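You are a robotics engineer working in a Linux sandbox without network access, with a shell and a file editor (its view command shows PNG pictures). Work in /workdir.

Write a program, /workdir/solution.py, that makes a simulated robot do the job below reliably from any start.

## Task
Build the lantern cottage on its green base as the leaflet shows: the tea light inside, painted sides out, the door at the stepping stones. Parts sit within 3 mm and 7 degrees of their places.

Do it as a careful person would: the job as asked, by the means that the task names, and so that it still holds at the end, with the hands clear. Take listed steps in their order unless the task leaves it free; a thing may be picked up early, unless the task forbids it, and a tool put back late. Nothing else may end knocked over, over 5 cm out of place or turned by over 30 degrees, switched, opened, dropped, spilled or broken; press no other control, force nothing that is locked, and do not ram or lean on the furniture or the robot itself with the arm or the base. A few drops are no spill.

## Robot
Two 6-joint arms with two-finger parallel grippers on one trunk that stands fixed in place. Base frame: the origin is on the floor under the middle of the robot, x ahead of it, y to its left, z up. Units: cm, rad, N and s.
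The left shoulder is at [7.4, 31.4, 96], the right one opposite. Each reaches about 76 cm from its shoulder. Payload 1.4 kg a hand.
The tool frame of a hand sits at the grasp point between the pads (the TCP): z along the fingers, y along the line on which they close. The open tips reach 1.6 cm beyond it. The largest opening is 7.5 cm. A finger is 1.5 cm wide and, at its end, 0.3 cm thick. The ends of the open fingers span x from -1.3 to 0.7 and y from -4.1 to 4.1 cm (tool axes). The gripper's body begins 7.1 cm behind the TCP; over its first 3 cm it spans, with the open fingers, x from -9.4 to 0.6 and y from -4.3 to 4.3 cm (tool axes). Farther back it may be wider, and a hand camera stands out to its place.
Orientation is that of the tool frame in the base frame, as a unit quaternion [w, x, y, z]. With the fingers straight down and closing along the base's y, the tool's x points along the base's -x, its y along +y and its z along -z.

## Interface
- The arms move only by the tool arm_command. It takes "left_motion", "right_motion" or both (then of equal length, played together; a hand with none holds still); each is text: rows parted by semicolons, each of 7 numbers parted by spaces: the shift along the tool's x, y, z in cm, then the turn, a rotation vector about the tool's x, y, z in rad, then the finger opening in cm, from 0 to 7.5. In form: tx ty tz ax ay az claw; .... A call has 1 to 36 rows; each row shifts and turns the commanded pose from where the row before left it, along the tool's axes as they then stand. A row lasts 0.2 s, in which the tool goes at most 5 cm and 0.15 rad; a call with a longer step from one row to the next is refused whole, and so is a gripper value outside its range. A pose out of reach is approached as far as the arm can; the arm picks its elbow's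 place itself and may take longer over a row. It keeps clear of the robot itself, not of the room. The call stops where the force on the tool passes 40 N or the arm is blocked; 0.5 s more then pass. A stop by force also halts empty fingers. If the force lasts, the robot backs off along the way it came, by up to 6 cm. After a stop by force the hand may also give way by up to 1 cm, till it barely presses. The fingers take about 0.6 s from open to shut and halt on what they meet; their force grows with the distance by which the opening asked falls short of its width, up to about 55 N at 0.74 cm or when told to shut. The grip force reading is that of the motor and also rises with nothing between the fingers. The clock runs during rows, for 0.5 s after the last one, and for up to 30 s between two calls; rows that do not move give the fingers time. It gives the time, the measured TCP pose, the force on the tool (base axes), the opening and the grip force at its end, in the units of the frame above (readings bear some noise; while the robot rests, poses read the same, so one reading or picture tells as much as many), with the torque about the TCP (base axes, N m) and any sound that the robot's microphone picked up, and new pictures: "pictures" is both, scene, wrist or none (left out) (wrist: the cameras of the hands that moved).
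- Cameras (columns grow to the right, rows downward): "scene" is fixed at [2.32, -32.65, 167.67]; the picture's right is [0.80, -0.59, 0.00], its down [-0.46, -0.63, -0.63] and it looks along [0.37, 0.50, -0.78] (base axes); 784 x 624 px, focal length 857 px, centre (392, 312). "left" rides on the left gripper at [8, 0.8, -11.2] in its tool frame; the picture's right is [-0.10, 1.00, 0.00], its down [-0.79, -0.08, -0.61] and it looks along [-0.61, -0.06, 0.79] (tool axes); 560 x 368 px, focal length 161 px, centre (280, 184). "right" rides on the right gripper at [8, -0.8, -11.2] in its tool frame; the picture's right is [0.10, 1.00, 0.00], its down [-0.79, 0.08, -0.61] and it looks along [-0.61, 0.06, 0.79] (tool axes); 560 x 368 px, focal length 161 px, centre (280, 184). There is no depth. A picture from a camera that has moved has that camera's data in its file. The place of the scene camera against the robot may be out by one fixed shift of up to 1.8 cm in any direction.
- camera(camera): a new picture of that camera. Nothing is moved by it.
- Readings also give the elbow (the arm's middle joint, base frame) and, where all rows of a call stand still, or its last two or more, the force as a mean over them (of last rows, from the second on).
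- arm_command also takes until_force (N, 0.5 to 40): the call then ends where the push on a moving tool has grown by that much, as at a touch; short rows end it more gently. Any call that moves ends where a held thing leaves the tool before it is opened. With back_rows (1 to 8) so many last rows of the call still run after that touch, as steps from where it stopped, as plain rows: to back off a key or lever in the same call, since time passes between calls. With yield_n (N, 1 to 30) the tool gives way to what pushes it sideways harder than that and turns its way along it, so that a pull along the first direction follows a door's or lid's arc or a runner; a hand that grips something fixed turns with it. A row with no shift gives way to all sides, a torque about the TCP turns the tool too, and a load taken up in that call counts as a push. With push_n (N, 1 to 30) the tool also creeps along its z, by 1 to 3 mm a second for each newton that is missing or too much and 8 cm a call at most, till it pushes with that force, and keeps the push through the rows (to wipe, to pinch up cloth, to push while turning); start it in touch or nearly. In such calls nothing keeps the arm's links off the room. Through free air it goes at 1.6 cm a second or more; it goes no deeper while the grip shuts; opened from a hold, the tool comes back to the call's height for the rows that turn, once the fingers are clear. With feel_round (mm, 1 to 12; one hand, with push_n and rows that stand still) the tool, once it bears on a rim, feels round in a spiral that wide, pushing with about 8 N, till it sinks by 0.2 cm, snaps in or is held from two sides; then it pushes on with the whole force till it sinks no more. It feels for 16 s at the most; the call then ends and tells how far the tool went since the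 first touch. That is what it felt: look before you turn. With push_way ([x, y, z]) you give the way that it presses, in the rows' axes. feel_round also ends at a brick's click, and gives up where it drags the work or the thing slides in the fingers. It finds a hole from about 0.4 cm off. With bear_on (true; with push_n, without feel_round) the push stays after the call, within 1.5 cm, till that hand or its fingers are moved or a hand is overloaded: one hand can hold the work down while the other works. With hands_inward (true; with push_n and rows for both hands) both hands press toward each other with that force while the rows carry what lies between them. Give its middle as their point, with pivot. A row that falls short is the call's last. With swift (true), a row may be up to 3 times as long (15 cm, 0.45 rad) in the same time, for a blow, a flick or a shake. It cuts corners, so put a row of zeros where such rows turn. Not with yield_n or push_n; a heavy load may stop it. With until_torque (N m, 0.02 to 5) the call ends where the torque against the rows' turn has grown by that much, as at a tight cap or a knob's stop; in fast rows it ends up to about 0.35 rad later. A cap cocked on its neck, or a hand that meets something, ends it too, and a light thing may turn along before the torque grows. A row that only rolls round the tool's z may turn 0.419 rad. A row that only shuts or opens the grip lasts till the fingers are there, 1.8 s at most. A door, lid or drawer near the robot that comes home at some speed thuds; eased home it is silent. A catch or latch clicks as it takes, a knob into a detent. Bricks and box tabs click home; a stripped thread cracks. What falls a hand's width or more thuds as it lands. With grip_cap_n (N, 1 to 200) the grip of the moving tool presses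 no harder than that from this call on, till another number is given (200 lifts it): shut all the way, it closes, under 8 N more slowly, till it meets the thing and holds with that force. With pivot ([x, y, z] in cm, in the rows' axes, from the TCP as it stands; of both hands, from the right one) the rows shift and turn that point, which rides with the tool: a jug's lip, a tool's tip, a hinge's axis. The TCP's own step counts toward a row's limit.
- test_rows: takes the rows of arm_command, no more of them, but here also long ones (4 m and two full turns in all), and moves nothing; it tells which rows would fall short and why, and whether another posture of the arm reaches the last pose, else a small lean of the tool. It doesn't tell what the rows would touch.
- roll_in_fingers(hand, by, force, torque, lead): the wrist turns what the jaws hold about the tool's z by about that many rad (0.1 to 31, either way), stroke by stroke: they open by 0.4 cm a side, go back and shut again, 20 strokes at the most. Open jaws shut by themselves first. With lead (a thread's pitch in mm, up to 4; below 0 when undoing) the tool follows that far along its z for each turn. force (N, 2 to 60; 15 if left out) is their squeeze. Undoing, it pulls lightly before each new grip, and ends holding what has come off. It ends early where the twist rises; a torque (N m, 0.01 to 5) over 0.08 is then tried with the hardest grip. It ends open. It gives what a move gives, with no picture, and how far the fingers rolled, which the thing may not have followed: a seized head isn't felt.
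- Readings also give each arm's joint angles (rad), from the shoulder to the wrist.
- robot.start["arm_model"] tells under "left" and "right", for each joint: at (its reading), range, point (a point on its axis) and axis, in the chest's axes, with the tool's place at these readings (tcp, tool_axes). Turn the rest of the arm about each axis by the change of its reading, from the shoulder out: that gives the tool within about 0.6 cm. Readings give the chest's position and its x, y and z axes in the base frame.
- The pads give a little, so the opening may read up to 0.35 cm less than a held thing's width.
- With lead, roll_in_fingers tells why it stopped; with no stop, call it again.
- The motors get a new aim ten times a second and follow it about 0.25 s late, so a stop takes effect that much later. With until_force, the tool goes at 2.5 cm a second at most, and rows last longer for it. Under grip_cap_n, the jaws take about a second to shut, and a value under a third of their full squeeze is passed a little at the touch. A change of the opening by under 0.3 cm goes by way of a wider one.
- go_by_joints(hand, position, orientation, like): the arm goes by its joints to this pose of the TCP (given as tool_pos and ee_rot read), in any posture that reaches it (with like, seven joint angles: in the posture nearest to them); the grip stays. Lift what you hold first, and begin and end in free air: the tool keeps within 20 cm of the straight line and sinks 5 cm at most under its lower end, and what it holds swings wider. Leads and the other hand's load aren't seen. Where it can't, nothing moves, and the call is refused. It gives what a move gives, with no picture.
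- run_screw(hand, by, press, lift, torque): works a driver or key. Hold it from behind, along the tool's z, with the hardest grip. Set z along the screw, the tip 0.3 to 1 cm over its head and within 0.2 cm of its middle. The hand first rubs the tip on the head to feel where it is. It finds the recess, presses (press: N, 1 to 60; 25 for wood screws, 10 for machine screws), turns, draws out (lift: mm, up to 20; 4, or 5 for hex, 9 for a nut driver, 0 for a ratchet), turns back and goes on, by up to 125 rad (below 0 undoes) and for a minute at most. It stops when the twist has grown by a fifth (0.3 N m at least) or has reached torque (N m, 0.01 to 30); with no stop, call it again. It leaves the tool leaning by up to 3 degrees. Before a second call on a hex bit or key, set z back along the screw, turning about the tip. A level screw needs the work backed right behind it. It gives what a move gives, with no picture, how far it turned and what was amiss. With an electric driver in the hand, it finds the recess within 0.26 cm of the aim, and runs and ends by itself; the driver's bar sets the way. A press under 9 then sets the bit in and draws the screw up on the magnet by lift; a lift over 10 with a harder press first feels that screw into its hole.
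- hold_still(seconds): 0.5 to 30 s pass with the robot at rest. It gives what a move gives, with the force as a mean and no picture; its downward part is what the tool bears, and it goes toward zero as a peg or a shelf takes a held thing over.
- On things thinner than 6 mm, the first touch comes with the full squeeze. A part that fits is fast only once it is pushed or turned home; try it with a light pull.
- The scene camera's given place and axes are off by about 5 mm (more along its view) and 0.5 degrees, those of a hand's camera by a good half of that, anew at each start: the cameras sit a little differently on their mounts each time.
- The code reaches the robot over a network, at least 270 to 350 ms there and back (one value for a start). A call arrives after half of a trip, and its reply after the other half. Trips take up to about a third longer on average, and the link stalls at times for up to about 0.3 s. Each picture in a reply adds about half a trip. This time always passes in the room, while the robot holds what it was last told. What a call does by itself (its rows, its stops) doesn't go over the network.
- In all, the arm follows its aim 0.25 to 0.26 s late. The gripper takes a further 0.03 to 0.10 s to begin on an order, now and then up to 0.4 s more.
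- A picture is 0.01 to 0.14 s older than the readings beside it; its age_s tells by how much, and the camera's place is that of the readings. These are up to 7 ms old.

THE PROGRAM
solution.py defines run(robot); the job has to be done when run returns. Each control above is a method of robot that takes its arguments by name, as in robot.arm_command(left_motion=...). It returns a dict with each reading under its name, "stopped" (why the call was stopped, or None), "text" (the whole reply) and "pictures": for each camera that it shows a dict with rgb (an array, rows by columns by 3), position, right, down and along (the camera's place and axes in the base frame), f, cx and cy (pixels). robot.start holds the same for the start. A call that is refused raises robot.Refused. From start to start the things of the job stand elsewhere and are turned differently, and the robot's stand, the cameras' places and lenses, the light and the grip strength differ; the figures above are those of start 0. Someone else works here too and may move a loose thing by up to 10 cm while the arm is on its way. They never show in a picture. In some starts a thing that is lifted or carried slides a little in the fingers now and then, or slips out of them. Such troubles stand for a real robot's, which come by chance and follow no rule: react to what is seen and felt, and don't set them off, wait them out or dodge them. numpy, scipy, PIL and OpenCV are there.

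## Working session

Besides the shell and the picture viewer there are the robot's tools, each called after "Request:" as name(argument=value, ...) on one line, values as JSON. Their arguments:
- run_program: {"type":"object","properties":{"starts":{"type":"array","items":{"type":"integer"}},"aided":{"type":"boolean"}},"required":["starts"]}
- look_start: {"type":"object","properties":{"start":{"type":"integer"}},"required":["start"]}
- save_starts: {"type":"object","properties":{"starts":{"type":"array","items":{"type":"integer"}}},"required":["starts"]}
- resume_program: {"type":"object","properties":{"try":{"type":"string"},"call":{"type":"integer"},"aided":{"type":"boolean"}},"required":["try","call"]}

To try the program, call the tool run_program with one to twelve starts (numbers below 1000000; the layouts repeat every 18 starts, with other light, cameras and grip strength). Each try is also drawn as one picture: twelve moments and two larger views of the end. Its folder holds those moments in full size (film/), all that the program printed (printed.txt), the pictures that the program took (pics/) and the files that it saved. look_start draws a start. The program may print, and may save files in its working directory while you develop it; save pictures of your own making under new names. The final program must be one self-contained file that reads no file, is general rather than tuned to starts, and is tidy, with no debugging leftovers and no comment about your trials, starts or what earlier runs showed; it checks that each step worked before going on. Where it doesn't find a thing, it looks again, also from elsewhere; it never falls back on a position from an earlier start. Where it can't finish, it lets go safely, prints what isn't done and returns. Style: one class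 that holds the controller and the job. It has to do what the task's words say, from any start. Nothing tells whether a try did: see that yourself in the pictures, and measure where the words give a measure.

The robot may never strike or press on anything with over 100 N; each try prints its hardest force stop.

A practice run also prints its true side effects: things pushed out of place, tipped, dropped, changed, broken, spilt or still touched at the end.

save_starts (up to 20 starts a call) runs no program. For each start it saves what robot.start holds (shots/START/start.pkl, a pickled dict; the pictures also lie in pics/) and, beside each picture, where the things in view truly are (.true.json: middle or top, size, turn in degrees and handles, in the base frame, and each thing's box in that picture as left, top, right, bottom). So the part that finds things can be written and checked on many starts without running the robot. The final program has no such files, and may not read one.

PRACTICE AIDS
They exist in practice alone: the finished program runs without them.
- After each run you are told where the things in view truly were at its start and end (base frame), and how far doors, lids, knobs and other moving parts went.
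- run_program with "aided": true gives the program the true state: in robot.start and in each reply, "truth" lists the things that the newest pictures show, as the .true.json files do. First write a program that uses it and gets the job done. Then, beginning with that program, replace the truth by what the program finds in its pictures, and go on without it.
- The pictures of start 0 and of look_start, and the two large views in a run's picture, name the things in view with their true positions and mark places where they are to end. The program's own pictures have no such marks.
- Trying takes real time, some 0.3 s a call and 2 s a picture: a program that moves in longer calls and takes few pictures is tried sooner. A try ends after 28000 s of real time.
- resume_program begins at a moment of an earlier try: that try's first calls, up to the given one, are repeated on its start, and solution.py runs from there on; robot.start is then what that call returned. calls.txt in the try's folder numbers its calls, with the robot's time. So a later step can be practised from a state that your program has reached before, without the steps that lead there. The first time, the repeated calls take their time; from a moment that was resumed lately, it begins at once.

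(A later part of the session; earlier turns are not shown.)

```bash
cd /workdir && sed -n 481,1010p src/c_job.py
```

```text
    def view(self, hand):
        """Takes a picture with a hand's camera."""
        picture = self.robot.camera(camera=hand)["pictures"][hand]
        self.note(hand, camera_pose(picture) @ inverse(self.mounts[hand]))
        hands = list(self.tools.values())
        return view_of(picture, self.cameras[hand], hands=hands, bodies=hands, tool=self.tools[hand])

    def stage(self, views, sought=None):
        """Puts the things whose places are known into the views, and returns them."""
        things = [item for item in self.things.values()
                  if not missing(item) or item is sought or (rides_on(item, sought) and not item.lost)]
        for view in views:
            view.bodies, view.table = view.hands + things, self.table
        return things

    def places(self, margin):
        """Points on the table, at least that far from its edge."""
        grid = lattice(np.arange(15.0, 90), np.arange(-60.0, 75))
        return grid[inside(self.table, grid) > margin]

    def find(self, item, views, reach=np.inf, tips=None):
        """Searches the views for a thing on the table, with what stands on it; tells how well it was seen."""
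        members = [other for other in self.stage(views, item) if rides_on(other, item)]
        before, last = altered(item), where(item)
        places = self.places(1)
        places = places[size(places - last[:2, 3]) < reach]
        kind, item.parent, best = item.kind, None, None
        loose = bool(tips and kind.props)
        cov = FALLEN if loose else spread(3, 3, 2, 4, 4, 10) if item.name == "base" else spread(2, 2, 0.2, 1, 1, 10)
        guesses = search(views, item, attitudes(item.shape, tips or kind.tips[:1], kind.yaws), places)
        for guess in guesses + [before.prior] * (item.known and not before.parent):
            expect(item, guess, cov)
            seen = fit(views, [item], members, WIDE if loose or item.shape.radius > 10 else NEAR).values()
            merit = sum(one.length * (one.share - 0.6) for one in seen) - (7 if loose else 1.5)
            sound = all(one.share > 0.5 for one in seen if one.length > 30)
            if sound and any(shows(view, item) for view in views) and merit > (best.merit if best else 0):
                twins = turn("z", np.array(kind.twins if item.known and not loose else [0]) * DEG)
                twin = twins[np.einsum("aij,ij->a", (item.pose @ twins)[:, :3, :3], last[:3, :3]).argmax()]
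                best = Record(merit=merit, pose=item.pose @ twin, level=resting(item) @ twin)
        if best:
            item.propped = loose and size(offset(best.pose, best.level) * (0, 0, 1, 9, 9, 0)) > 1
            expect(item, *(best.pose, IN_PLACE) if item.propped else (best.level, ON_TABLE))
            item.pose, item.lost, item.placed = best.pose, False, False
            for member in members:
                member.known = True
        else:
            vars(item).update(vars(before))
        return best

    def follow(self, item, views):
        """Fits a thing that may not be quite where it was, along with the hands; tells whether that went well."""
        things, tools = self.stage(views, item), [view.tool for view in views]
        before = [altered(one) for one in (item, *tools)]
        raised = item.parent or item.propped
        for stages in (NEAR, WIDE) if raised else (NEAR,):
            expect(item, item.pose, LET_GO if raised else 9 * ON_TABLE)
            seen = fit(views, [item, *tools], things, stages)
            members = [seen[one.name] for one in things if rides_on(one, item)]
            if any(one.length > 14 and one.share > 0.62 for one in members):
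                expect(item, item.pose, IN_PLACE if raised else ON_TABLE)
                item.lost = False
                self.judge(item)
                return True
            if stages is NEAR:
                lost = item.lost or doubtful(item, seen[item.name])
            for one, old in zip((item, *tools), before):
                vars(one).update(vars(old))
        item.lost, item.placed = lost, item.placed and not lost
        return False

    def seat_of(self, part):
        """The way whose seat the part's foot is down in, if any."""
        kind = part.kind
        if kind.carrier and not missing(part) and not missing(self.things[kind.carrier]):
            pose = inverse(where(self.things[kind.carrier])) @ where(part)
            way = min(kind.ways, key=lambda way: size(between(way.seat, pose)[3:]) + way.cost)
            foot = part.shape.points[part.shape.points[:, 2] < 0.1]
            moves = carry(inverse(way.seat) @ pose, foot) - foot
            if moves[:, 2].max() < 0.7 * kind.depth and size(moves[:, :2].mean(0)) < 0.45 and size(moves).max() < 1:
                return way
        return None

    def judge(self, part):
        """Notes whether a part stands upright in its seat."""
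        way = self.seat_of(part)
        part.placed = bool(way) and where(part)[2, 2] > np.cos(5 * DEG)
        if part.placed:
            part.parent = self.things[part.kind.carrier]
            expect(part, way.seat, IN_PLACE)

    def shut_in(self, item):
        """Whether a part is in its place behind a later one, so that it can't have moved."""
        return item.placed and item.kind.cover and self.things[item.kind.cover].placed

    def review(self, item, views, urgent):
        """Looks for a thing where it was, then around there, and if it is urgent, on the whole table."""
        was_lost = item.lost
        if not item.known:
            self.find(item, views)
        elif not self.follow(item, views):
            if not item.parent and (urgent or item.lost and not was_lost):
                self.find(item, views, 13)
            for tips in (item.kind.tips, item.kind.props):
                if item.lost and urgent and tips:
                    self.find(item, views, tips=tips)

    def examine(self, views, wanted=None, crowded=False):
        """Corrects the poses of the hands and the things by the views; tells how well each thing was seen."""
        tools = [view.tool for view in views]
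        held = self.load(tools[-1].name)
        urgent = [item.name for item in lineage(wanted)] if wanted else []
        starts = [tool.pose for tool in tools]
        for stages in (WIDE if np.trace(tools[0].cov[3:, 3:]) > (2.5 * DEG)**2 else NEAR, WIDE):
            marks = [item for item in self.stage(views) if item is not held and item is not wanted]
            for tool, start in zip(tools, starts):
                tool.pose = start
            seen = fit(views, tools, marks, stages)
            strays = [item.name for item in marks if seen[item.name].length > 14 and seen[item.name].share < 0.42]
            if len(strays) < sum(one.length > 14 for one in seen.values()) / 2 or stages is WIDE:
                break
        for item in self.things.values():
            may_lean = item.kind.leans and item.parent and (item.placed or item is wanted) and not self.shut_in(item)
            if wanted and may_lean and not missing(item):
                self.check_turns(item, views, turn("x", np.array(item.kind.leans) * DEG), LEANING, NEAR)
            unsure = item.lost or item.name in urgent or (item.name in strays and not self.shut_in(item))
            if unsure and not (item.parent and missing(item.parent)):
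                self.review(item, views, item.name in urgent)
        if held and not crowded:
            self.check_grip(held, views)
        elif not held and wanted is self.things["roof"] and not missing(wanted):
            self.check_turns(wanted, views, [turn("z", np.pi)], IN_PLACE, FINE)
        things = self.stage(views)
        free = [item for item in things if not any(item.parent is grip for grip in self.grips.values())]
        seen = fit(views, tools + free + ([held.parent] if held else []), things, FINE)
        for item in free:
            if not item.placed:
                item.prior = item.pose
        for tool in tools:
            self.errors[tool.name].append((tool.reading, offset(tool.reading, tool.pose)))
        return seen

    def check_turns(self, part, views, turns, cov, stages):
        """Turns a part's model if its edges clearly show it so: a panel leaning, or the peg at the roof's far end."""
        self.stage(views)
        before = altered(part)
        expect(part, before.pose, IN_PLACE)
        best = Record(votes=fit(views, [part], [part], FINE)[part.name].votes + 1, pose=None)
        for change in turns:
            expect(part, before.pose @ change, cov)
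            votes = fit(views, [part], [part], stages)[part.name].votes
            if votes > best.votes:
                best = Record(votes=votes, pose=part.pose, prior=before.prior @ change)
        vars(part).update(vars(before))
        if best.pose is not None:
            part.pose, part.prior = best.pose, best.prior
            self.judge(part)

    def check_grip(self, part, views):
        """Finds how the part lies between the pads: as before, slid down by its weight, or pushed any way."""
        grip, best = part.parent, None
        self.stage(views)
        prior, fresh = grip.prior, grip.cov[0, 0] > IN_FINGERS[0, 0] * 2
        down = np.r_[-(prior @ part.pose)[:3, 2], 0, 0, 0] * IN_PADS
        sliding = SLID + np.outer(down, down) * 0.3**2
        guesses = [(0, 0, JUST_TAKEN if fresh else IN_FINGERS, FINE, 0), (0, 0, PUSHED, WIDE, 5)]
        guesses += [(0.4, angle, sliding, NEAR, 1.5) for angle in (0, -5, 5)]
        guesses += [(sunk, 0, sliding, NEAR, 4) for sunk in (1.3, 2.2, 3.1)]
        for sunk, angle, cov, stages, cost in guesses:
            expect(grip, nudge(prior, sunk * down), cov)
            grip.pose = grip.pose @ turn("y", angle * DEG)
            seen = fit(views, [grip], [part], stages)[part.name]
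            moved = between(grip.prior, grip.pose)
            merit = 4 * seen.votes + sum(colour_gain(view, part, prior) for view in views) / 100
            merit -= cost + moved @ np.linalg.solve(grip.cov, moved) / 2
            if not best or merit > best.merit:
                best = Record(merit=merit, pose=grip.pose, slid=fresh or cost > 0)
        expect(grip, step(between(np.eye(4), best.pose) * IN_PADS) if best.slid else prior, IN_FINGERS)
        grip.pose = best.pose

    def look(self, hand, wanted=None, crowded=False):
        """Takes and uses a picture; where it is crowded around a held part, that is taken not to have slid."""
        return self.examine([self.view(hand)], wanted, crowded)

    def survey(self):
        """Finds the base from both hands, which ties their views together, and then the other things."""
        base, views, sightings = self.things["base"], [], []
        for hand, pose in LOOKOUTS:
            self.travel(hand, pose)
            views.append(self.view(hand))
            self.cameras[hand].prior = self.cameras[hand].pose
            self.stage(views)
            fit(views[-1:], [self.cameras[hand]], [self.tools[hand]], NEAR)
            best = self.find(base, views[-1:])
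            if best and best.merit > 15:
                sightings.append((best, views[-1]))
            if len(views) % 4 == 0 and len({view.tool.name for _, view in sightings}) == 2:
                break
        if not sightings:
            raise Setback("the base was not found")
        surest = max((best for best, _ in sightings), key=lambda best: best.merit)
        expect(base, surest.level, 100 * ON_TABLE)
        sightings = [(best, view) for best, view in sightings if size(offset(best.pose, surest.pose)[3:]) < 0.4]
        for best, view in sightings:
            view.tool.pose = base.pose @ inverse(best.pose) @ view.tool.pose
        views = [view for _, view in sightings]
        self.stage(views)
        fit(views, [base] + [view.tool for view in views], [base], FINE)
        expect(base, base.pose, 0.1 * ON_TABLE)
        top = np.concatenate([table_top(view, base.pose[:2, 3]) for view in views])
        self.table = np.array([top.min(0), top.max(0)])
        self.examine(views)
        self.take(self.reply)

    def seek(self, item):
        """Looks for a lost thing from one place after another, the nearest first."""
        best_spot = where(item)[:2, 3] - (10, 0)
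        for hand, pose in sorted(LOOKOUTS, key=lambda lookout: size(lookout[1][:2, 3] - best_spot)):
            if missing(item):
                self.travel(hand, pose)
                self.look(hand, item)
        if missing(item):
            raise Setback(f"the {item.name} was not found")

    # ------------------------------------------------------------ choosing how to hold and carry a part

    def strain(self, hand, poses, opening, part):
        """What it costs to work at these poses, for reach and for room."""
        cost = np.full(poses.shape[:-2], 200.0)
        worth = solve(hand, poses)[1] > -1.5
        if worth.any():
            readings = self.readings_for(hand, poses[worth], 1)
            slack = np.minimum(solve(hand, readings)[1], solve(hand, shift(z=3.5) @ readings)[1] + 1)
            room = self.room(hand, poses[worth], opening, without=part)
            cost[worth] = (0.15 * np.maximum(6 - slack, 0)**2 + 8 * np.maximum(2 - slack, 0)**2 + 100 * (slack < 0.5)
                           + 4 * np.maximum(1.2 - room, 0)**2 + 100 * (room < 0.1))
        return cost

    def holds(self, part):
        """The hands and holds by which a part may be taken."""
        return list(product(SIDE, [part.kind] + (part.kind.spares if toppled(part) else [])))

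    def taking(self, hand, hold, part, poses, grasps):
        """The costs of taking a part that stands at these poses, by pose, give and grasp."""
        turns = hold.gives.poses if poses.ndim == 2 else hold.gives.poses[:1]
        tools = poses[..., None, None, :, :] @ turns[:, None] @ grasps
        return self.strain(hand, tools, hold.opening, part) + hold.gives.costs[:len(turns), None]

    def putting(self, hand, hold, part, ways, grasps):
        """The costs of leading a part along these ways, by way and grasp.

        A soft arm creeps outward as it bears down, so the side that guides the part had better lie that way.
        """
        poses = np.array([origin(way) @ [way.start, shift(z=0.3) @ way.righting[0], shift(z=0.3) @ way.end]
                          for way in ways])
        strains = self.strain(hand, poses[:, :, None] @ grasps, min(hold.width + 1.5, OPEN), part)
        inward = (0, 30 * SIDE[hand]) - poses[:, -1, :2, 3]
        against = (poses[:, -1, :2, 0] * inward).sum(1) / size(inward) * [way.sides[0] for way in ways]
        return strains.max(1) + (3 * np.maximum(against, 0) + [way.cost for way in ways])[:, None]

    def seats(self, part):
        """The ways to the part's seat; those that it has failed on cost a little more."""
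        carrier = self.future.get(part.kind.carrier, self.things[part.kind.carrier])
        return [altered(way, carrier=carrier, index=i, cost=way.cost + 0.7 * part.tried.count(i))
                for i, way in enumerate(part.kind.ways)]

    def outlook(self, part, poses):
        """What it will cost to bring a part from these poses to its seat, once the steps before it are done."""
        for name in ORDER[:ORDER.index(part.name)]:
            item = self.things[name]
            self.future[name] = altered(item, parent=self.things["base"], pose=item.kind.ways[0].seat, known=True)
        grasps, costs = part.kind.grasps, np.full(len(poses), np.inf)
        for hand in SIDE:
            onward = self.putting(hand, part.kind, part, self.seats(part), grasps.poses).min(0) + grasps.costs
            good = np.argsort(onward)[:max(12, 200 // len(poses))]
            taking = self.taking(hand, part.kind, part, poses, grasps.poses[good])[:, 0]
            costs = np.minimum(costs, (taking + onward[good]).min(1))
        self.future.clear()
        return costs

    def stopovers(self, part):
        """Ways to free places on the table, each with the cost of getting on from there with a new grasp.

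        A toppled part may be set down on any side, and may need further stops.
        """
        tipped = attitudes(part.shape, part.kind.tips[:None if toppled(part) else 1], [0])[:, 0]
        reach = size(carry(tipped, part.shape.points)[..., :2]).max()
        places = self.places(reach)
        places = np.pad(places[places[:, 0] < 62], ((0, 0), (0, 1)), constant_values=TABLE)
        gaps = inside(self.table, places[:, :2]) - reach + 0.5
        for item in self.things.values():
            if item.known and item is not part:
                gaps = np.minimum(gaps, distance(item.shape, where(item), places + UP, 20) - reach)
        free = self.random.choice(np.flatnonzero(gaps >= min(0.5, gaps.max())), 500)
        poses = shift(*places[free, :2].T) @ turn("z", self.random.uniform(0, 2 * np.pi, len(free)))
        poses = poses @ np.resize(tipped, poses.shape)
        stop = 5 + np.maximum(2.5 - gaps[free], 0)**4
        costs = stop + np.minimum(self.outlook(part, poses), 60)
        if toppled(part):
            grips = np.concatenate([self.taking(hand, hold, part, poses, hold.grasps.poses)[:, 0]
                                    for hand, hold in self.holds(part)], 1)
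            for _ in range(2):
                costs = np.minimum(costs, stop + (grips + (grips + costs[:, None]).min(0)).min(1))
        return [altered(way_in(poses[i], TABLE_ROWS), carrier=None, index=None, cost=costs[i])
                for i in np.argsort(costs)[:200 * len(tipped)]]

    def plan(self, part):
        """The cheapest hand, grasp and way that take a part to its seat, if need be by a stop on the table.

        A grasp with which the part has failed to go in several times is rather given up.
        """
        offers, toll = [], 0
        for hand, hold in self.holds(part):
            if part.parent is self.grips[hand]:
                offers = [Record(hand=hand, hold=part.hold, grasps=self.grasp_on(part)[None],
                                 costs=np.zeros(1), gives=[np.eye(4)])]
                toll = 40 * (part.failures > 2)
                break
            costs = self.taking(hand, hold, part, where(part), hold.grasps.poses) + hold.grasps.costs
            costs += self.random.uniform(0, 1.5 * part.failures, costs.shape[1])
            good = np.argsort(costs.min(0))[:60]
            offers.append(Record(hand=hand, hold=hold, grasps=hold.grasps.poses[good],
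                                 costs=costs.min(0)[good], gives=hold.gives.poses[costs.argmin(0)[good]]))
        best = Record(cost=np.inf)
        for list_ways, count, more in ((self.seats, None, toll), (self.stopovers, 15, 0))[part.aside:]:
            if best.cost > 7:
                ways = list_ways(part)
                for offer in offers:
                    costs = self.putting(offer.hand, offer.hold, part, ways, offer.grasps[:count])
                    costs += offer.costs[:count] + more
                    way, grasp = np.unravel_index(costs.argmin(), costs.shape)
                    if costs[way, grasp] < best.cost:
                        best = Record(cost=costs[way, grasp], part=part, hand=offer.hand, hold=offer.hold,
                                      grasp=offer.grasps[grasp], give=offer.gives[grasp], way=ways[way])
        return best

    def plan_walls(self, walls):
        """Shares the two seats out between the walls, and gives the plan for the one that is easier."""
        choices = []
        for kinds in permutations(WALL_KINDS):
            walls[0].kind, walls[1].kind = kinds
            choices.append((kinds, [self.plan(wall) for wall in walls]))
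        kinds, plans = min(choices, key=lambda choice: sum(plan.cost for plan in choice[1]))
        walls[0].kind, walls[1].kind = kinds
        return min(plans, key=lambda plan: plan.cost)

    # ------------------------------------------------------------ taking and placing

    def pick(self, part, plan):
        """Takes a part; lifts it clear, unless it only leans in its seat and can be righted there."""
        hand, hold, planned, seat = plan.hand, plan.hold, where(part), self.seat_of(part)

        def goal():
            if part.placed or size(offset(planned, where(part)) * (1, 1, 1, 8, 8, 8)) > 2:
                raise Setback(f"the {part.name} is not where it was")
            return where(part) @ plan.give @ plan.grasp

        def astride():
            """Nearly the goal, but more evenly around the part, which gives only when the fingers shut."""
            return nudge(goal(), offset(goal(), where(part) @ plan.grasp) * (0.6, 0.6, 0.6, 0, 0, 0))

        part.failures += 1
        self.travel(hand, self.standoff(hand, astride(), hold.opening), hold.opening)
        self.look(hand, part)
        if missing(part):
            raise Setback(f"the {part.name} is not to be seen")
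        there = self.aim(hand, lambda: astride() @ shift(z=-hold.approach), 0.7) and self.aim(hand, goal, 0.3)
        if not there or abs(self.set_fingers(hand, 0) - hold.width) > 0.45:
            raise Setback(f"the fingers missed the {part.name}")
        in_fingers, stood = between(self.tools[hand].pose, goal()) * IN_PADS, where(part) @ plan.give
        self.bare_sag[hand] = self.sag[hand]
        part.rest = part.parent, part.pose if part.parent else part.prior
        part.parent, part.pose, part.hold = self.grips[hand], inverse(plan.grasp), hold
        part.failures, part.lost = 0, False
        expect(part.parent, step(in_fingers), JUST_TAKEN)
        if seat and self.settle(hand, part, altered(seat, carrier=self.things[part.kind.carrier])):
            return
        self.lift(hand, stood[:3, 2] if stood[2, 2] > 0.8 else UP)
        if size(part.parent.pose[:3, 3] - in_fingers[:3]) > 0.7:
            self.press(hand, shift(z=-0.2) @ stood @ self.grasp_on(part))
            self.let_go(hand, part)
            raise Setback(f"the {part.name} slid down as it was lifted")

    def lift(self, hand, way=UP):
        self.glide(hand, shift(*3.5 * way) @ self.tools[hand].pose)
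        self.look(hand)

    def let_go(self, hand, part):
        """Opens the fingers as far as there is room, draws them off and looks at the part."""
        pose, openings = self.tools[hand].pose, np.minimum(part.hold.width + np.array([3, 2.2, 1.5]), part.hold.opening)
        opening = next((opening for opening in openings if self.room(hand, pose, opening) > 0.7), openings[-1])
        self.unload(hand, part)
        self.judge(part)
        self.set_fingers(hand, opening)
        self.glide(hand, self.standoff(hand, pose, opening))
        self.look(hand, part)

    def tool_poses(self, part, way, poses):
        """Where the hand must be for its part to be at these poses of a way."""
        if way.carrier and missing(way.carrier):
            raise Setback(f"the {way.carrier.name} is not where it was")
        return origin(way) @ poses @ self.grasp_on(part)

    def lead_in(self, hand, part, way):
        """Slides the part's low corner against the sides that guide it and rights it; tells whether it caught.

        Where the corner is short of a side the hand aims farther, but not so far as to drag the house along.
        """
        self.press(hand, self.tool_poses(part, way, way.catch))
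        for _ in range(4):
            self.look(hand, crowded=True)
            seat = where(way.carrier) @ way.seat
            miss = (carry(inverse(seat) @ where(part), way.corner) - way.corner)[0]
            lag = (offset(self.tools[hand].reading, self.aims[hand])[:3] @ seat[:3, :3])[:2]
            beyond, below = way.sides * miss[:2], part.kind.depth - miss[2]
            short = np.where(way.sides, beyond, -np.abs(miss[:2])) < (-0.3 if below > 0.35 else -0.2)
            stuck = short & (np.abs(lag) > 1.1)
            if beyond.max() > 0.45:
                return False
            if below > 0.1 and (short == stuck).all():
                self.press(hand, self.tool_poses(part, way, way.righting))
                return True
            push = np.clip(lag + short * (0.2 * way.sides - miss[:2]), -1.3, 1.3) - lag
            push = np.r_[push, 0.25 if stuck.any() else 0.08 if short.any() else -0.25]
            farther = shift(*seat[:3, :3] @ push) @ self.aims[hand]
            self.drive(hand, paced([self.aims[hand], farther], 0.2, 1), free=False)
        return False

    def place(self, part, plan):
        """Leads the held part along its way and lets go if it went in or stands on the table; else lifts it."""
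        hand, way, guided = plan.hand, plan.way, plan.way.sides.any()
        part.failures += 1
        part.tried.append(way.index)
        self.travel(hand, self.tool_poses(part, way, way.hover))
        part.rest = way.carrier, way.seat
        self.look(hand, self.things["base"] if way.carrier else None)
        tolerance = 0.3 if guided or not way.carrier else 0.13
        free = (self.aim(hand, lambda: self.tool_poses(part, way, way.stage), 0.35, crowded=False)
                and self.aim(hand, lambda: self.tool_poses(part, way, way.start), tolerance))
        if not free and not way.carrier:
            self.let_go(hand, part)
        elif not free or (guided and not self.lead_in(hand, part, way)) or not self.settle(hand, part, way):
            self.press(hand, self.tools[hand].pose)
            self.lift(hand)

    def settle(self, hand, part, way):
        """Presses the held part home, and lets go if it is down; tells whether it did."""
        self.press(hand, self.tool_poses(part, way, way.end))
        self.look(hand, crowded=True)
        if way.carrier and not self.seat_of(part):
            return False
        part.rest = way.carrier, way.seat
        self.let_go(hand, part)
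        return True

    # ------------------------------------------------------------ the job

    def due(self):
        """The parts of the first step that isn't done."""
        steps = ([self.things[name] for name in names if not self.things[name].placed] for names in STEPS)
        return next((parts for parts in steps if parts), [])

    def advance(self, parts):
        """Does the next thing toward getting one of these parts into the house, or setting another aside."""
        held = self.load("left") or self.load("right")
        if held:
            held.aside = not any(part is held for part in parts)
        parts = [held] if held else [item for item in self.things.values() if item.aside] or parts
        for item in [self.things["base"], self.things[parts[0].kind.carrier]] + parts:
            if missing(item):
                return self.seek(item)
        plan = self.plan_walls(parts) if len(parts) == 2 else self.plan(parts[0])
        if plan.cost > 90:
            plan.part.aside = False
            raise Setback(f"the {plan.part.name} is out of reach")
        if held:
            self.place(held, plan)
        else:
            self.pick(plan.part, plan)

    def back_off(self):
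        """Draws each hand clear of whatever it is near."""
        for hand in SIDE:
            load = self.load(hand)
            if not load and self.opening[hand] == 0:
                self.set_fingers(hand, min(self.reply[hand + "_gripper_width"] + 2.5, OPEN))
            pose = self.tools[hand].pose
            if self.room(hand, pose, self.opening[hand], load) < 1.2:
                self.glide(hand, shift(z=3) @ pose if load else self.standoff(hand, pose, self.opening[hand]))
                self.look(hand)

    def attempt(self, action, *arguments):
        """Does something, and backs off if that goes wrong; tells whether it worked."""
        try:
            action(*arguments)
            return True
        except (Setback, ValueError, self.robot.Refused) as setback:
            print(f"Setback: {setback}.")
            if action != self.back_off:
                self.attempt(self.back_off)
            return False

    def prepare(self):
        """Looks for what the survey missed; marks the chimney to be moved first if the house would hem it in."""
        for item in self.things.values():
            if not item.known:
                self.attempt(self.seek, item)
        chimney = self.things["chimney"]
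        chimney.aside = chimney.known and bool(self.outlook(chimney, where(chimney)[None])[0] > 20)

    def build(self):
        """Does the job as far as it can be done, sets down what is still held and parks the hands."""
        if any(self.attempt(self.survey) for _ in range(2)):
            self.attempt(self.prepare)
            setbacks = 0
            for _ in range(80):
                if self.due() and setbacks < 15:
                    setbacks += not self.attempt(self.advance, self.due())
        for _ in range(4):
            if self.load("left") or self.load("right"):
                self.attempt(self.advance, [])
        for hand in (*SIDE, *SIDE):
            self.attempt(self.park, hand)
        left = [name for name in ORDER if not self.things[name].placed]
        print("Not in place: " + ", ".join(left) + "." if left else "The cottage is built.")


def run(robot):
    CottageBuilder(robot).build()
```

Request:
run_program(starts=[200,201,202,203,204,205,206,207,208,209,210,211], aided=false)

```text
start 200: the program ran to its end; ended at 420 s after 186 calls; force stops 0; side effects: none; picture: runs/028_start200/film.png
truly, at the start (base frame, cm): cottage base middle [44.1, 12.8, 76.1], turned 178.0 degrees; door gable middle [55.6, 32.7, 80.0], turned -99.0 degrees; cottage wall middle [48.7, 33.7, 77.7], turned -99.0 degrees; window gable middle [56.6, -3.3, 80.0], turned -90.0 degrees; cottage wall middle [49.6, -3.2, 77.7], turned -90.0 degrees; cottage roof middle [36.6, 51.1, 78.5], turned -146.0 degrees; chimney middle [50.5, -17.9, 75.4], turned -142.0 degrees; electric tea light middle [40.0, -1.7, 75.8], turned 161.0 degrees; slotted stand middle [52.1, 33.2, 74.8], turned -99.0 degrees
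truly, at the end (base frame, cm): cottage base middle [44.1, 12.8, 76.1], turned 178.0 degrees; door gable middle [46.3, 15.9, 80.5], turned 178.0 degrees; window gable middle [46.0, 7.1, 80.5], turned -2.0 degrees; cottage wall middle [42.3, 11.6, 78.2], turned -92.0 degrees; cottage roof middle [46.2, 11.6, 84.3], turned 178.0 degrees; chimney middle [46.1, 8.0, 89.0], turned 178.0 degrees; slotted stand middle [52.1, 33.2, 74.8], turned -99.0 degrees
Setback: the first wall slid down as it was lifted.
The cottage is built.

start 201: the program ran to its end; ended at 679 s after 323 calls; force stops 0; side effects: none; picture: runs/028_start201/film.png
truly, at the start (base frame, cm): cottage base middle [51.9, -2.6, 76.1], turned -167.0 degrees; door gable middle [50.8, 18.2, 80.0], turned -88.0 degrees; cottage wall middle [43.8, 18.0, 77.7], turned -88.0 degrees; window gable middle [60.1, -22.8, 80.0], turned -95.0 degrees; cottage wall middle [53.1, -22.2, 77.7], turned -95.0 degrees; cottage roof middle [44.8, 33.0, 78.5], turned 178.0 degrees; chimney middle [37.9, -12.0, 75.4], turned 53.0 degrees; electric tea light middle [38.9, -24.9, 75.8], turned 150.0 degrees; slotted stand middle [47.3, 18.1, 74.8], turned -88.0 degrees; slotted stand middle [56.6, -22.5, 74.8], turned -95.0 degrees
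truly, at the end (base frame, cm): cottage base middle [51.9, -2.6, 76.1], turned -167.0 degrees; door gable middle [53.1, 0.9, 80.5], turned -167.0 degrees; cottage wall middle [50.4, -4.3, 78.2], turned -77.0 degrees; window gable middle [55.2, -7.7, 80.5], turned 13.0 degrees; cottage roof middle [54.1, -3.3, 84.3], turned -167.0 degrees; chimney middle [55.0, -6.7, 89.0], turned 104.0 degrees; slotted stand middle [47.3, 18.1, 74.8], turned -88.0 degrees; slotted stand middle [56.4, -22.5, 74.8], turned -95.0 degrees; door middle [-15.0, 52.2, 99.9], turned to 0.0 degrees (shut 0.0, open 100.0)
truly, parts that move: door turns from 0 (shut) to 100 (open) degrees: 0 at the start, 0 to 0 on the way, 0 at the end; door lever turns from 0 (shut) to 40 (open) degrees: -0 at the start, -0 to -0 on the way, -0 at the end
The cottage is built.

start 202: the program ran to its end; ended at 555 s after 252 calls; force stops 0; side effects: none; picture: runs/028_start202/film.png
truly, at the start (base frame, cm): cottage base middle [53.7, 8.5, 76.1], turned -86.0 degrees; door gable middle [56.7, 25.1, 80.0], turned -90.0 degrees; cottage wall middle [49.7, 25.0, 77.7], turned -90.0 degrees; window gable middle [54.0, -14.9, 80.0], turned -127.0 degrees; cottage wall middle [48.4, -10.7, 77.7], turned -127.0 degrees; cottage roof middle [62.0, 41.9, 78.5], turned -174.0 degrees; chimney middle [62.5, -23.9, 75.4], turned 97.0 degrees; electric tea light middle [52.3, -30.8, 75.8], turned 31.0 degrees; door lever middle [13.9, 62.2, 102.1], turned to -0.0 degrees (shut 0.0, open 40.0); slotted stand middle [53.2, 25.0, 74.8], turned -90.0 degrees; door middle [-15.0, 62.2, 99.9], turned to 0.0 degrees (shut 0.0, open 100.0)
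truly, at the end (base frame, cm): cottage base middle [53.7, 8.5, 76.1], turned -86.0 degrees; door gable middle [50.4, 10.2, 80.5], turned -85.0 degrees; cottage wall middle [55.1, 6.8, 78.2], turned 5.0 degrees; window gable middle [59.2, 10.9, 80.5], turned 94.0 degrees; cottage roof middle [54.7, 10.5, 84.3], turned -86.0 degrees; chimney middle [58.3, 10.8, 89.1], turned 96.0 degrees; door lever middle [13.9, 62.2, 102.1], turned to -0.0 degrees (shut 0.0, open 40.0); slotted stand middle [52.9, 25.1, 74.8], turned -90.0 degrees; slotted stand middle [51.1, -12.8, 74.8], turned -128.0 degrees
truly, parts that move: door lever turns from 0 (shut) to 40 (open) degrees: -0 at the start, -0 to -0 on the way, -0 at the end; door turns from 0 (shut) to 100 (open) degrees: 0 at the start, 0 to 0 on the way, 0 at the end
The cottage is built.

start 203: the program ran to its end; ended at 558 s after 248 calls; force stops 0; side effects: none; picture: runs/028_start203/film.png
truly, at the start (base frame, cm): cottage base middle [47.2, 13.5, 76.1], turned 91.0 degrees; door gable middle [52.0, 35.6, 80.0], turned -69.0 degrees; cottage wall middle [45.5, 33.1, 77.7], turned -69.0 degrees; window gable middle [59.5, -5.5, 80.0], turned -109.0 degrees; cottage wall middle [52.9, -3.2, 77.7], turned -109.0 degrees; cottage roof middle [46.0, 54.8, 78.5], turned -96.0 degrees; chimney middle [40.7, -21.4, 75.4], turned -129.0 degrees; electric tea light middle [44.2, -7.7, 75.8], turned 155.0 degrees; slotted stand middle [48.7, 34.3, 74.8], turned -69.0 degrees; leaflet middle [69.7, 27.5, 87.3], turned -91.0 degrees
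truly, at the end (base frame, cm): cottage base middle [47.2, 13.5, 76.1], turned 91.0 degrees; door gable middle [50.4, 11.5, 80.5], turned 91.0 degrees; cottage wall middle [45.9, 7.7, 78.2], turned 1.0 degrees; window gable middle [41.6, 11.5, 80.5], turned -90.0 degrees; cottage roof middle [46.1, 11.5, 84.3], turned 90.0 degrees; chimney middle [42.5, 11.5, 89.1], turned 1.0 degrees; slotted stand middle [48.7, 34.3, 74.8], turned -69.0 degrees
truly, parts that move: door lever turns from 0 (shut) to 40 (open) degrees: -0 at the start, -0 to -0 on the way, -0 at the end
The cottage is built.

start 204: the program ran to its end; ended at 466 s after 211 calls; force stops 0; side effects: none; picture: runs/028_start204/film.png
truly, at the start (base frame, cm): cottage base middle [55.7, 7.6, 76.1], turned -8.0 degrees; door gable middle [57.3, 26.4, 80.0], turned -86.0 degrees; cottage wall middle [50.3, 26.0, 77.7], turned -86.0 degrees; window gable middle [59.1, -10.9, 80.0], turned -87.0 degrees; cottage wall middle [52.1, -11.2, 77.7], turned -87.0 degrees; cottage roof middle [45.9, 45.7, 78.5], turned -146.0 degrees; chimney middle [54.6, -21.8, 75.4], turned -105.0 degrees; electric tea light middle [38.7, -8.5, 75.8], turned 24.0 degrees; slotted stand middle [55.6, -11.1, 74.8], turned -87.0 degrees; slotted stand middle [53.8, 26.2, 74.8], turned -86.0 degrees; door middle [-15.0, 62.2, 99.9], turned to 0.0 degrees (shut 0.0, open 100.0)
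truly, at the end (base frame, cm): cottage base middle [55.7, 7.6, 76.1], turned -9.0 degrees; door gable middle [53.3, 4.8, 80.5], turned -9.0 degrees; window gable middle [54.6, 13.5, 80.5], turned 171.0 degrees; cottage wall middle [50.1, 9.8, 78.2], turned -99.0 degrees; cottage roof middle [53.9, 9.0, 84.3], turned -9.0 degrees; chimney middle [54.5, 12.5, 89.0], turned -97.0 degrees; slotted stand middle [53.8, 26.2, 74.8], turned -87.0 degrees
truly, parts that move: door turns from 0 (shut) to 100 (open) degrees: 0 at the start, 0 to 0 on the way, 0 at the end; door lever turns from 0 (shut) to 40 (open) degrees: -0 at the start, -0 to -0 on the way, -0 at the end
Setback: the tea light is not where it was.
The cottage is built.

start 205: the program ran to its end; ended at 528 s after 230 calls; force stops 0; side effects: none; picture: runs/028_start205/film.png
truly, at the start (base frame, cm): cottage base middle [49.2, 4.1, 76.1], turned 91.0 degrees; door gable middle [51.7, 23.2, 80.0], turned -89.0 degrees; cottage wall middle [44.7, 23.1, 77.7], turned -89.0 degrees; window gable middle [54.8, -16.4, 80.0], turned -100.0 degrees; cottage wall middle [47.9, -15.2, 77.7], turned -100.0 degrees; cottage roof middle [37.2, 39.8, 78.5], turned 138.0 degrees; chimney middle [48.9, -30.6, 75.4], turned -91.0 degrees; electric tea light middle [34.4, -9.9, 75.8], turned -36.0 degrees; slotted stand middle [51.3, -15.8, 74.8], turned -100.0 degrees; slotted stand middle [48.2, 23.1, 74.8], turned -89.0 degrees; leaflet middle [71.4, -5.5, 87.3], turned -84.0 degrees
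truly, at the end (base frame, cm): cottage base middle [49.2, 4.1, 76.1], turned 91.0 degrees; door gable middle [52.4, 2.2, 80.5], turned 90.0 degrees; cottage wall middle [47.9, -1.7, 78.2], turned 1.0 degrees; window gable middle [43.5, 2.1, 80.5], turned -89.0 degrees; cottage roof middle [48.1, 2.1, 84.3], turned 91.0 degrees; chimney middle [44.6, 2.1, 89.1], turned -89.0 degrees; door lever middle [8.9, 57.2, 102.1], turned to -0.0 degrees (shut 0.0, open 40.0); slotted stand middle [48.2, 23.1, 74.8], turned -89.0 degrees; slotted stand middle [51.2, -15.8, 74.8], turned -100.0 degrees
truly, parts that move: door lever turns from 0 (shut) to 40 (open) degrees: -0 at the start, -0 to -0 on the way, -0 at the end
The cottage is built.

start 206: the program ran to its end; ended at 471 s after 200 calls; force stops 0; side effects: none; picture: runs/028_start206/film.png
truly, at the start (base frame, cm): cottage base middle [47.6, 10.0, 76.1], turned -171.0 degrees; door gable middle [59.8, 31.6, 80.0], turned -88.0 degrees; cottage wall middle [52.8, 31.3, 77.7], turned -88.0 degrees; window gable middle [53.0, -8.3, 80.0], turned -96.0 degrees; cottage wall middle [46.1, -7.6, 77.7], turned -96.0 degrees; cottage roof middle [42.3, 36.6, 78.5], turned 14.0 degrees; chimney middle [60.6, 5.5, 75.4], turned 121.0 degrees; electric tea light middle [36.3, -7.0, 75.8], turned 100.0 degrees; slotted stand middle [56.3, 31.4, 74.8], turned -88.0 degrees; slotted stand middle [49.5, -8.0, 74.8], turned -96.0 degrees
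truly, at the end (base frame, cm): cottage base middle [38.8, 10.7, 76.1], turned -170.0 degrees; door gable middle [40.3, 14.2, 80.5], turned -170.0 degrees; cottage wall middle [44.7, 10.5, 78.2], turned 100.0 degrees; window gable middle [41.9, 5.5, 80.5], turned 10.0 degrees; cottage wall middle [37.2, 9.1, 78.2], turned -80.0 degrees; cottage roof middle [41.0, 9.9, 84.3], turned -170.0 degrees; chimney middle [41.7, 6.3, 89.1], turned 101.0 degrees; slotted stand middle [56.2, 31.4, 74.8], turned -88.0 degrees; slotted stand middle [48.9, -7.8, 74.8], turned -96.0 degrees
The cottage is built.

start 207: the program ran to its end; ended at 471 s after 206 calls; force stops 0; side effects: none; picture: runs/028_start207/film.png
truly, at the start (base frame, cm): cottage base middle [53.0, 2.0, 76.1], turned -87.0 degrees; door gable middle [62.2, 26.3, 80.0], turned -71.0 degrees; cottage wall middle [55.6, 24.0, 77.7], turned -71.0 degrees; window gable middle [55.8, -17.0, 80.0], turned -79.0 degrees; cottage wall middle [48.9, -18.3, 77.7], turned -79.0 degrees; cottage roof middle [43.0, 28.6, 78.5], turned 164.0 degrees; chimney middle [36.5, -7.5, 75.4], turned 118.0 degrees; electric tea light middle [64.2, -29.7, 75.8], turned -64.0 degrees; slotted stand middle [52.3, -17.6, 74.8], turned -79.0 degrees; slotted stand middle [58.9, 25.2, 74.8], turned -71.0 degrees
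truly, at the end (base frame, cm): cottage base middle [53.1, 1.9, 76.1], turned -87.0 degrees; door gable middle [49.8, 3.7, 80.5], turned -87.0 degrees; cottage wall middle [54.4, 0.2, 78.2], turned 3.0 degrees; window gable middle [58.6, 4.1, 80.5], turned 93.0 degrees; cottage roof middle [54.2, 3.9, 84.3], turned -87.0 degrees; chimney middle [57.8, 4.1, 89.1], turned -180.0 degrees; slotted stand middle [52.2, -17.7, 74.8], turned -79.0 degrees; slotted stand middle [58.5, 25.1, 74.8], turned -70.0 degrees
truly, parts that move: door lever turns from 0 (shut) to 40 (open) degrees: -0 at the start, -0 to -0 on the way, -0 at the end
The cottage is built.

start 208: the program ran to its end; ended at 546 s after 245 calls; force stops 0; side effects: none; picture: runs/028_start208/film.png
truly, at the start (base frame, cm): cottage base middle [45.4, 2.5, 76.1], turned 100.0 degrees; door gable middle [55.3, 21.4, 80.0], turned -83.0 degrees; cottage wall middle [48.3, 20.6, 77.7], turned -83.0 degrees; window gable middle [53.7, -20.4, 80.0], turned -84.0 degrees; cottage wall middle [46.7, -21.1, 77.7], turned -84.0 degrees; cottage roof middle [41.9, 37.8, 78.5], turned -62.0 degrees; chimney middle [57.5, -10.0, 75.4], turned 174.0 degrees; electric tea light middle [37.2, -19.4, 75.8], turned 150.0 degrees; door lever middle [8.9, 57.2, 102.1], turned to -0.0 degrees (shut 0.0, open 40.0); slotted stand middle [51.8, 21.0, 74.8], turned -83.0 degrees; slotted stand middle [50.2, -20.7, 74.8], turned -84.0 degrees
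truly, at the end (base frame, cm): cottage base middle [45.4, 2.5, 76.1], turned 100.0 degrees; door gable middle [48.9, 1.0, 80.5], turned 100.0 degrees; window gable middle [40.1, -0.5, 80.5], turned -80.0 degrees; cottage wall middle [45.1, -3.5, 78.2], turned 10.0 degrees; cottage roof middle [44.6, 0.3, 84.3], turned 99.0 degrees; chimney middle [41.1, -0.3, 89.1], turned -171.0 degrees; door lever middle [8.9, 57.2, 102.1], turned to -0.0 degrees (shut 0.0, open 40.0); slotted stand middle [50.2, -20.7, 74.8], turned -83.0 degrees; slotted stand middle [51.7, 21.0, 74.8], turned -83.0 degrees
truly, parts that move: door lever turns from 0 (shut) to 40 (open) degrees: -0 at the start, -0 to -0 on the way, -0 at the end
The cottage is built.

start 209: the program ran to its end; ended at 385 s after 172 calls; force stops 0; side effects: none; picture: runs/028_start209/film.png
truly, at the start (base frame, cm): cottage base middle [48.2, 17.7, 76.1], turned -85.0 degrees; door gable middle [53.5, 34.9, 80.0], turned -102.0 degrees; cottage wall middle [46.7, 36.4, 77.7], turned -102.0 degrees; window gable middle [52.9, -3.1, 80.0], turned -106.0 degrees; cottage wall middle [46.2, -1.2, 77.7], turned -106.0 degrees; cottage roof middle [32.6, 37.1, 78.5], turned -15.0 degrees; chimney middle [36.4, 2.1, 75.4], turned -142.0 degrees; electric tea light middle [27.5, 22.4, 75.8], turned -146.0 degrees; slotted stand middle [50.1, 35.6, 74.8], turned -102.0 degrees; slotted stand middle [49.5, -2.2, 74.8], turned -106.0 degrees; leaflet middle [70.4, 20.7, 87.3], turned -94.0 degrees
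truly, at the end (base frame, cm): cottage base middle [48.2, 17.7, 76.1], turned -85.0 degrees; door gable middle [44.9, 19.4, 80.5], turned -85.0 degrees; window gable middle [53.7, 20.1, 80.5], turned 95.0 degrees; cottage wall middle [49.7, 16.0, 78.2], turned 5.0 degrees; cottage roof middle [49.3, 19.7, 84.3], turned -85.0 degrees; chimney middle [52.9, 20.0, 89.0], turned -177.0 degrees; slotted stand middle [50.0, 35.7, 74.8], turned -102.0 degrees; door lever middle [3.9, 72.2, 102.1], turned to -0.0 degrees (shut 0.0, open 40.0)
truly, parts that move: door lever turns from 0 (shut) to 40 (open) degrees: -0 at the start, -0 to -0 on the way, -0 at the end
The cottage is built.

start 210: the program ran to its end; ended at 468 s after 221 calls; force stops 0; side effects: none; picture: runs/028_start210/film.png
truly, at the start (base frame, cm): cottage base middle [43.5, 14.9, 76.1], turned 178.0 degrees; door gable middle [55.8, 35.4, 80.0], turned -70.0 degrees; cottage wall middle [49.2, 33.0, 77.7], turned -70.0 degrees; window gable middle [54.0, -11.5, 80.0], turned -83.0 degrees; cottage wall middle [47.1, -12.4, 77.7], turned -83.0 degrees; cottage roof middle [44.5, 52.9, 78.5], turned -105.0 degrees; chimney middle [34.9, 1.3, 75.4], turned 60.0 degrees; electric tea light middle [39.1, -8.6, 75.8], turned 16.0 degrees; slotted stand middle [50.5, -12.0, 74.8], turned -83.0 degrees; slotted stand middle [52.5, 34.2, 74.8], turned -70.0 degrees; leaflet middle [72.8, 17.2, 87.3], turned -93.0 degrees
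truly, at the end (base frame, cm): cottage base middle [43.5, 14.9, 76.1], turned 178.0 degrees; door gable middle [45.7, 18.0, 80.5], turned 178.0 degrees; window gable middle [45.4, 9.2, 80.5], turned -2.0 degrees; cottage wall middle [41.7, 13.6, 78.2], turned -92.0 degrees; cottage roof middle [45.6, 13.7, 84.3], turned 178.0 degrees; chimney middle [45.5, 10.0, 89.0], turned -1.0 degrees; slotted stand middle [51.7, 34.0, 74.8], turned -70.0 degrees; slotted stand middle [50.2, -11.7, 74.8], turned -82.0 degrees
Setback: the door gable slid down as it was lifted.
The cottage is built.

start 211: the program ran to its end; ended at 463 s after 211 calls; force stops 0; side effects: none; picture: runs/028_start211/film.png
truly, at the start (base frame, cm): cottage base middle [53.6, 11.3, 76.1], turned -87.0 degrees; door gable middle [56.2, 34.3, 80.0], turned -97.0 degrees; cottage wall middle [49.2, 35.1, 77.7], turned -97.0 degrees; window gable middle [59.3, -10.9, 80.0], turned -91.0 degrees; cottage wall middle [52.3, -10.8, 77.7], turned -91.0 degrees; cottage roof middle [37.9, 45.0, 78.5], turned -161.0 degrees; chimney middle [37.4, 3.2, 75.4], turned -25.0 degrees; electric tea light middle [41.1, -15.1, 75.8], turned -125.0 degrees; slotted stand middle [52.7, 34.7, 74.8], turned -97.0 degrees; slotted stand middle [55.8, -10.9, 74.8], turned -91.0 degrees
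truly, at the end (base frame, cm): cottage base middle [53.6, 11.3, 76.1], turned -87.0 degrees; door gable middle [50.3, 13.1, 80.5], turned -87.0 degrees; window gable middle [59.2, 13.6, 80.5], turned 93.0 degrees; cottage wall middle [55.0, 9.6, 78.2], turned 3.0 degrees; cottage roof middle [54.7, 13.3, 84.3], turned -87.0 degrees; chimney middle [58.3, 13.5, 89.0], turned 3.0 degrees; slotted stand middle [52.2, 34.8, 74.8], turned -97.0 degrees; door lever middle [8.9, 67.2, 102.1], turned to -0.0 degrees (shut 0.0, open 40.0)
truly, parts that move: door lever turns from 0 (shut) to 40 (open) degrees: -0 at the start, -0 to -0 on the way, -0 at the end
Setback: the roof slid down as it was lifted.
The cottage is built.
```

```bash
cd /workdir && cat tmp/uc.py && ls runs/028_start206 runs/028_start206/film && cat runs/028_start206/printed.txt
```

```text
"""rows: start base(x y yaw) DG(x y yaw) WG(x y yaw) wall(x y yaw) roof(x y yaw) chimney(x y yaw)"""
import sys,numpy as np
for l in sys.stdin:
    v=np.array(l.split(),float)
    if not len(v): continue
    b,*P=v[1:].reshape(-1,3); a=np.radians(b[2]); R=np.array([[np.cos(a),-np.sin(a)],[np.sin(a),np.cos(a)]]); o=b[:2]+R@(-1.99,1.19); out=[]
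    for n,p in zip(('DG','WG','W','R','C'),P):
        q=(p[:2]-o)@R; I={'DG':(0,-4.39,0),'WG':(0,4.39,180),'W':(3.8*np.sign(q[0]),0,90*np.sign(q[0])),'R':(0,0,0),'C':(0,3.59,0)}[n]
        m=90 if n=='C' else 360; out.append('%s %.2f %+d'%(n,np.hypot(*(q-I[:2])),(p[2]-b[2]-I[2]+m/2)%m-m/2))
    print(int(v[0]),*out,sep=' | ')
runs/028_start206:
calls.txt
film
film.png
pics
printed.txt
solution.py

runs/028_start206/film:
00_0s.png
01_17s.png
02_63s.png
03_91s.png
04_116s.png
05_140s.png
06_173s.png
07_211s.png
08_266s.png
09_336s.png
10_399s.png
11_471s.png
The cottage is built.
```

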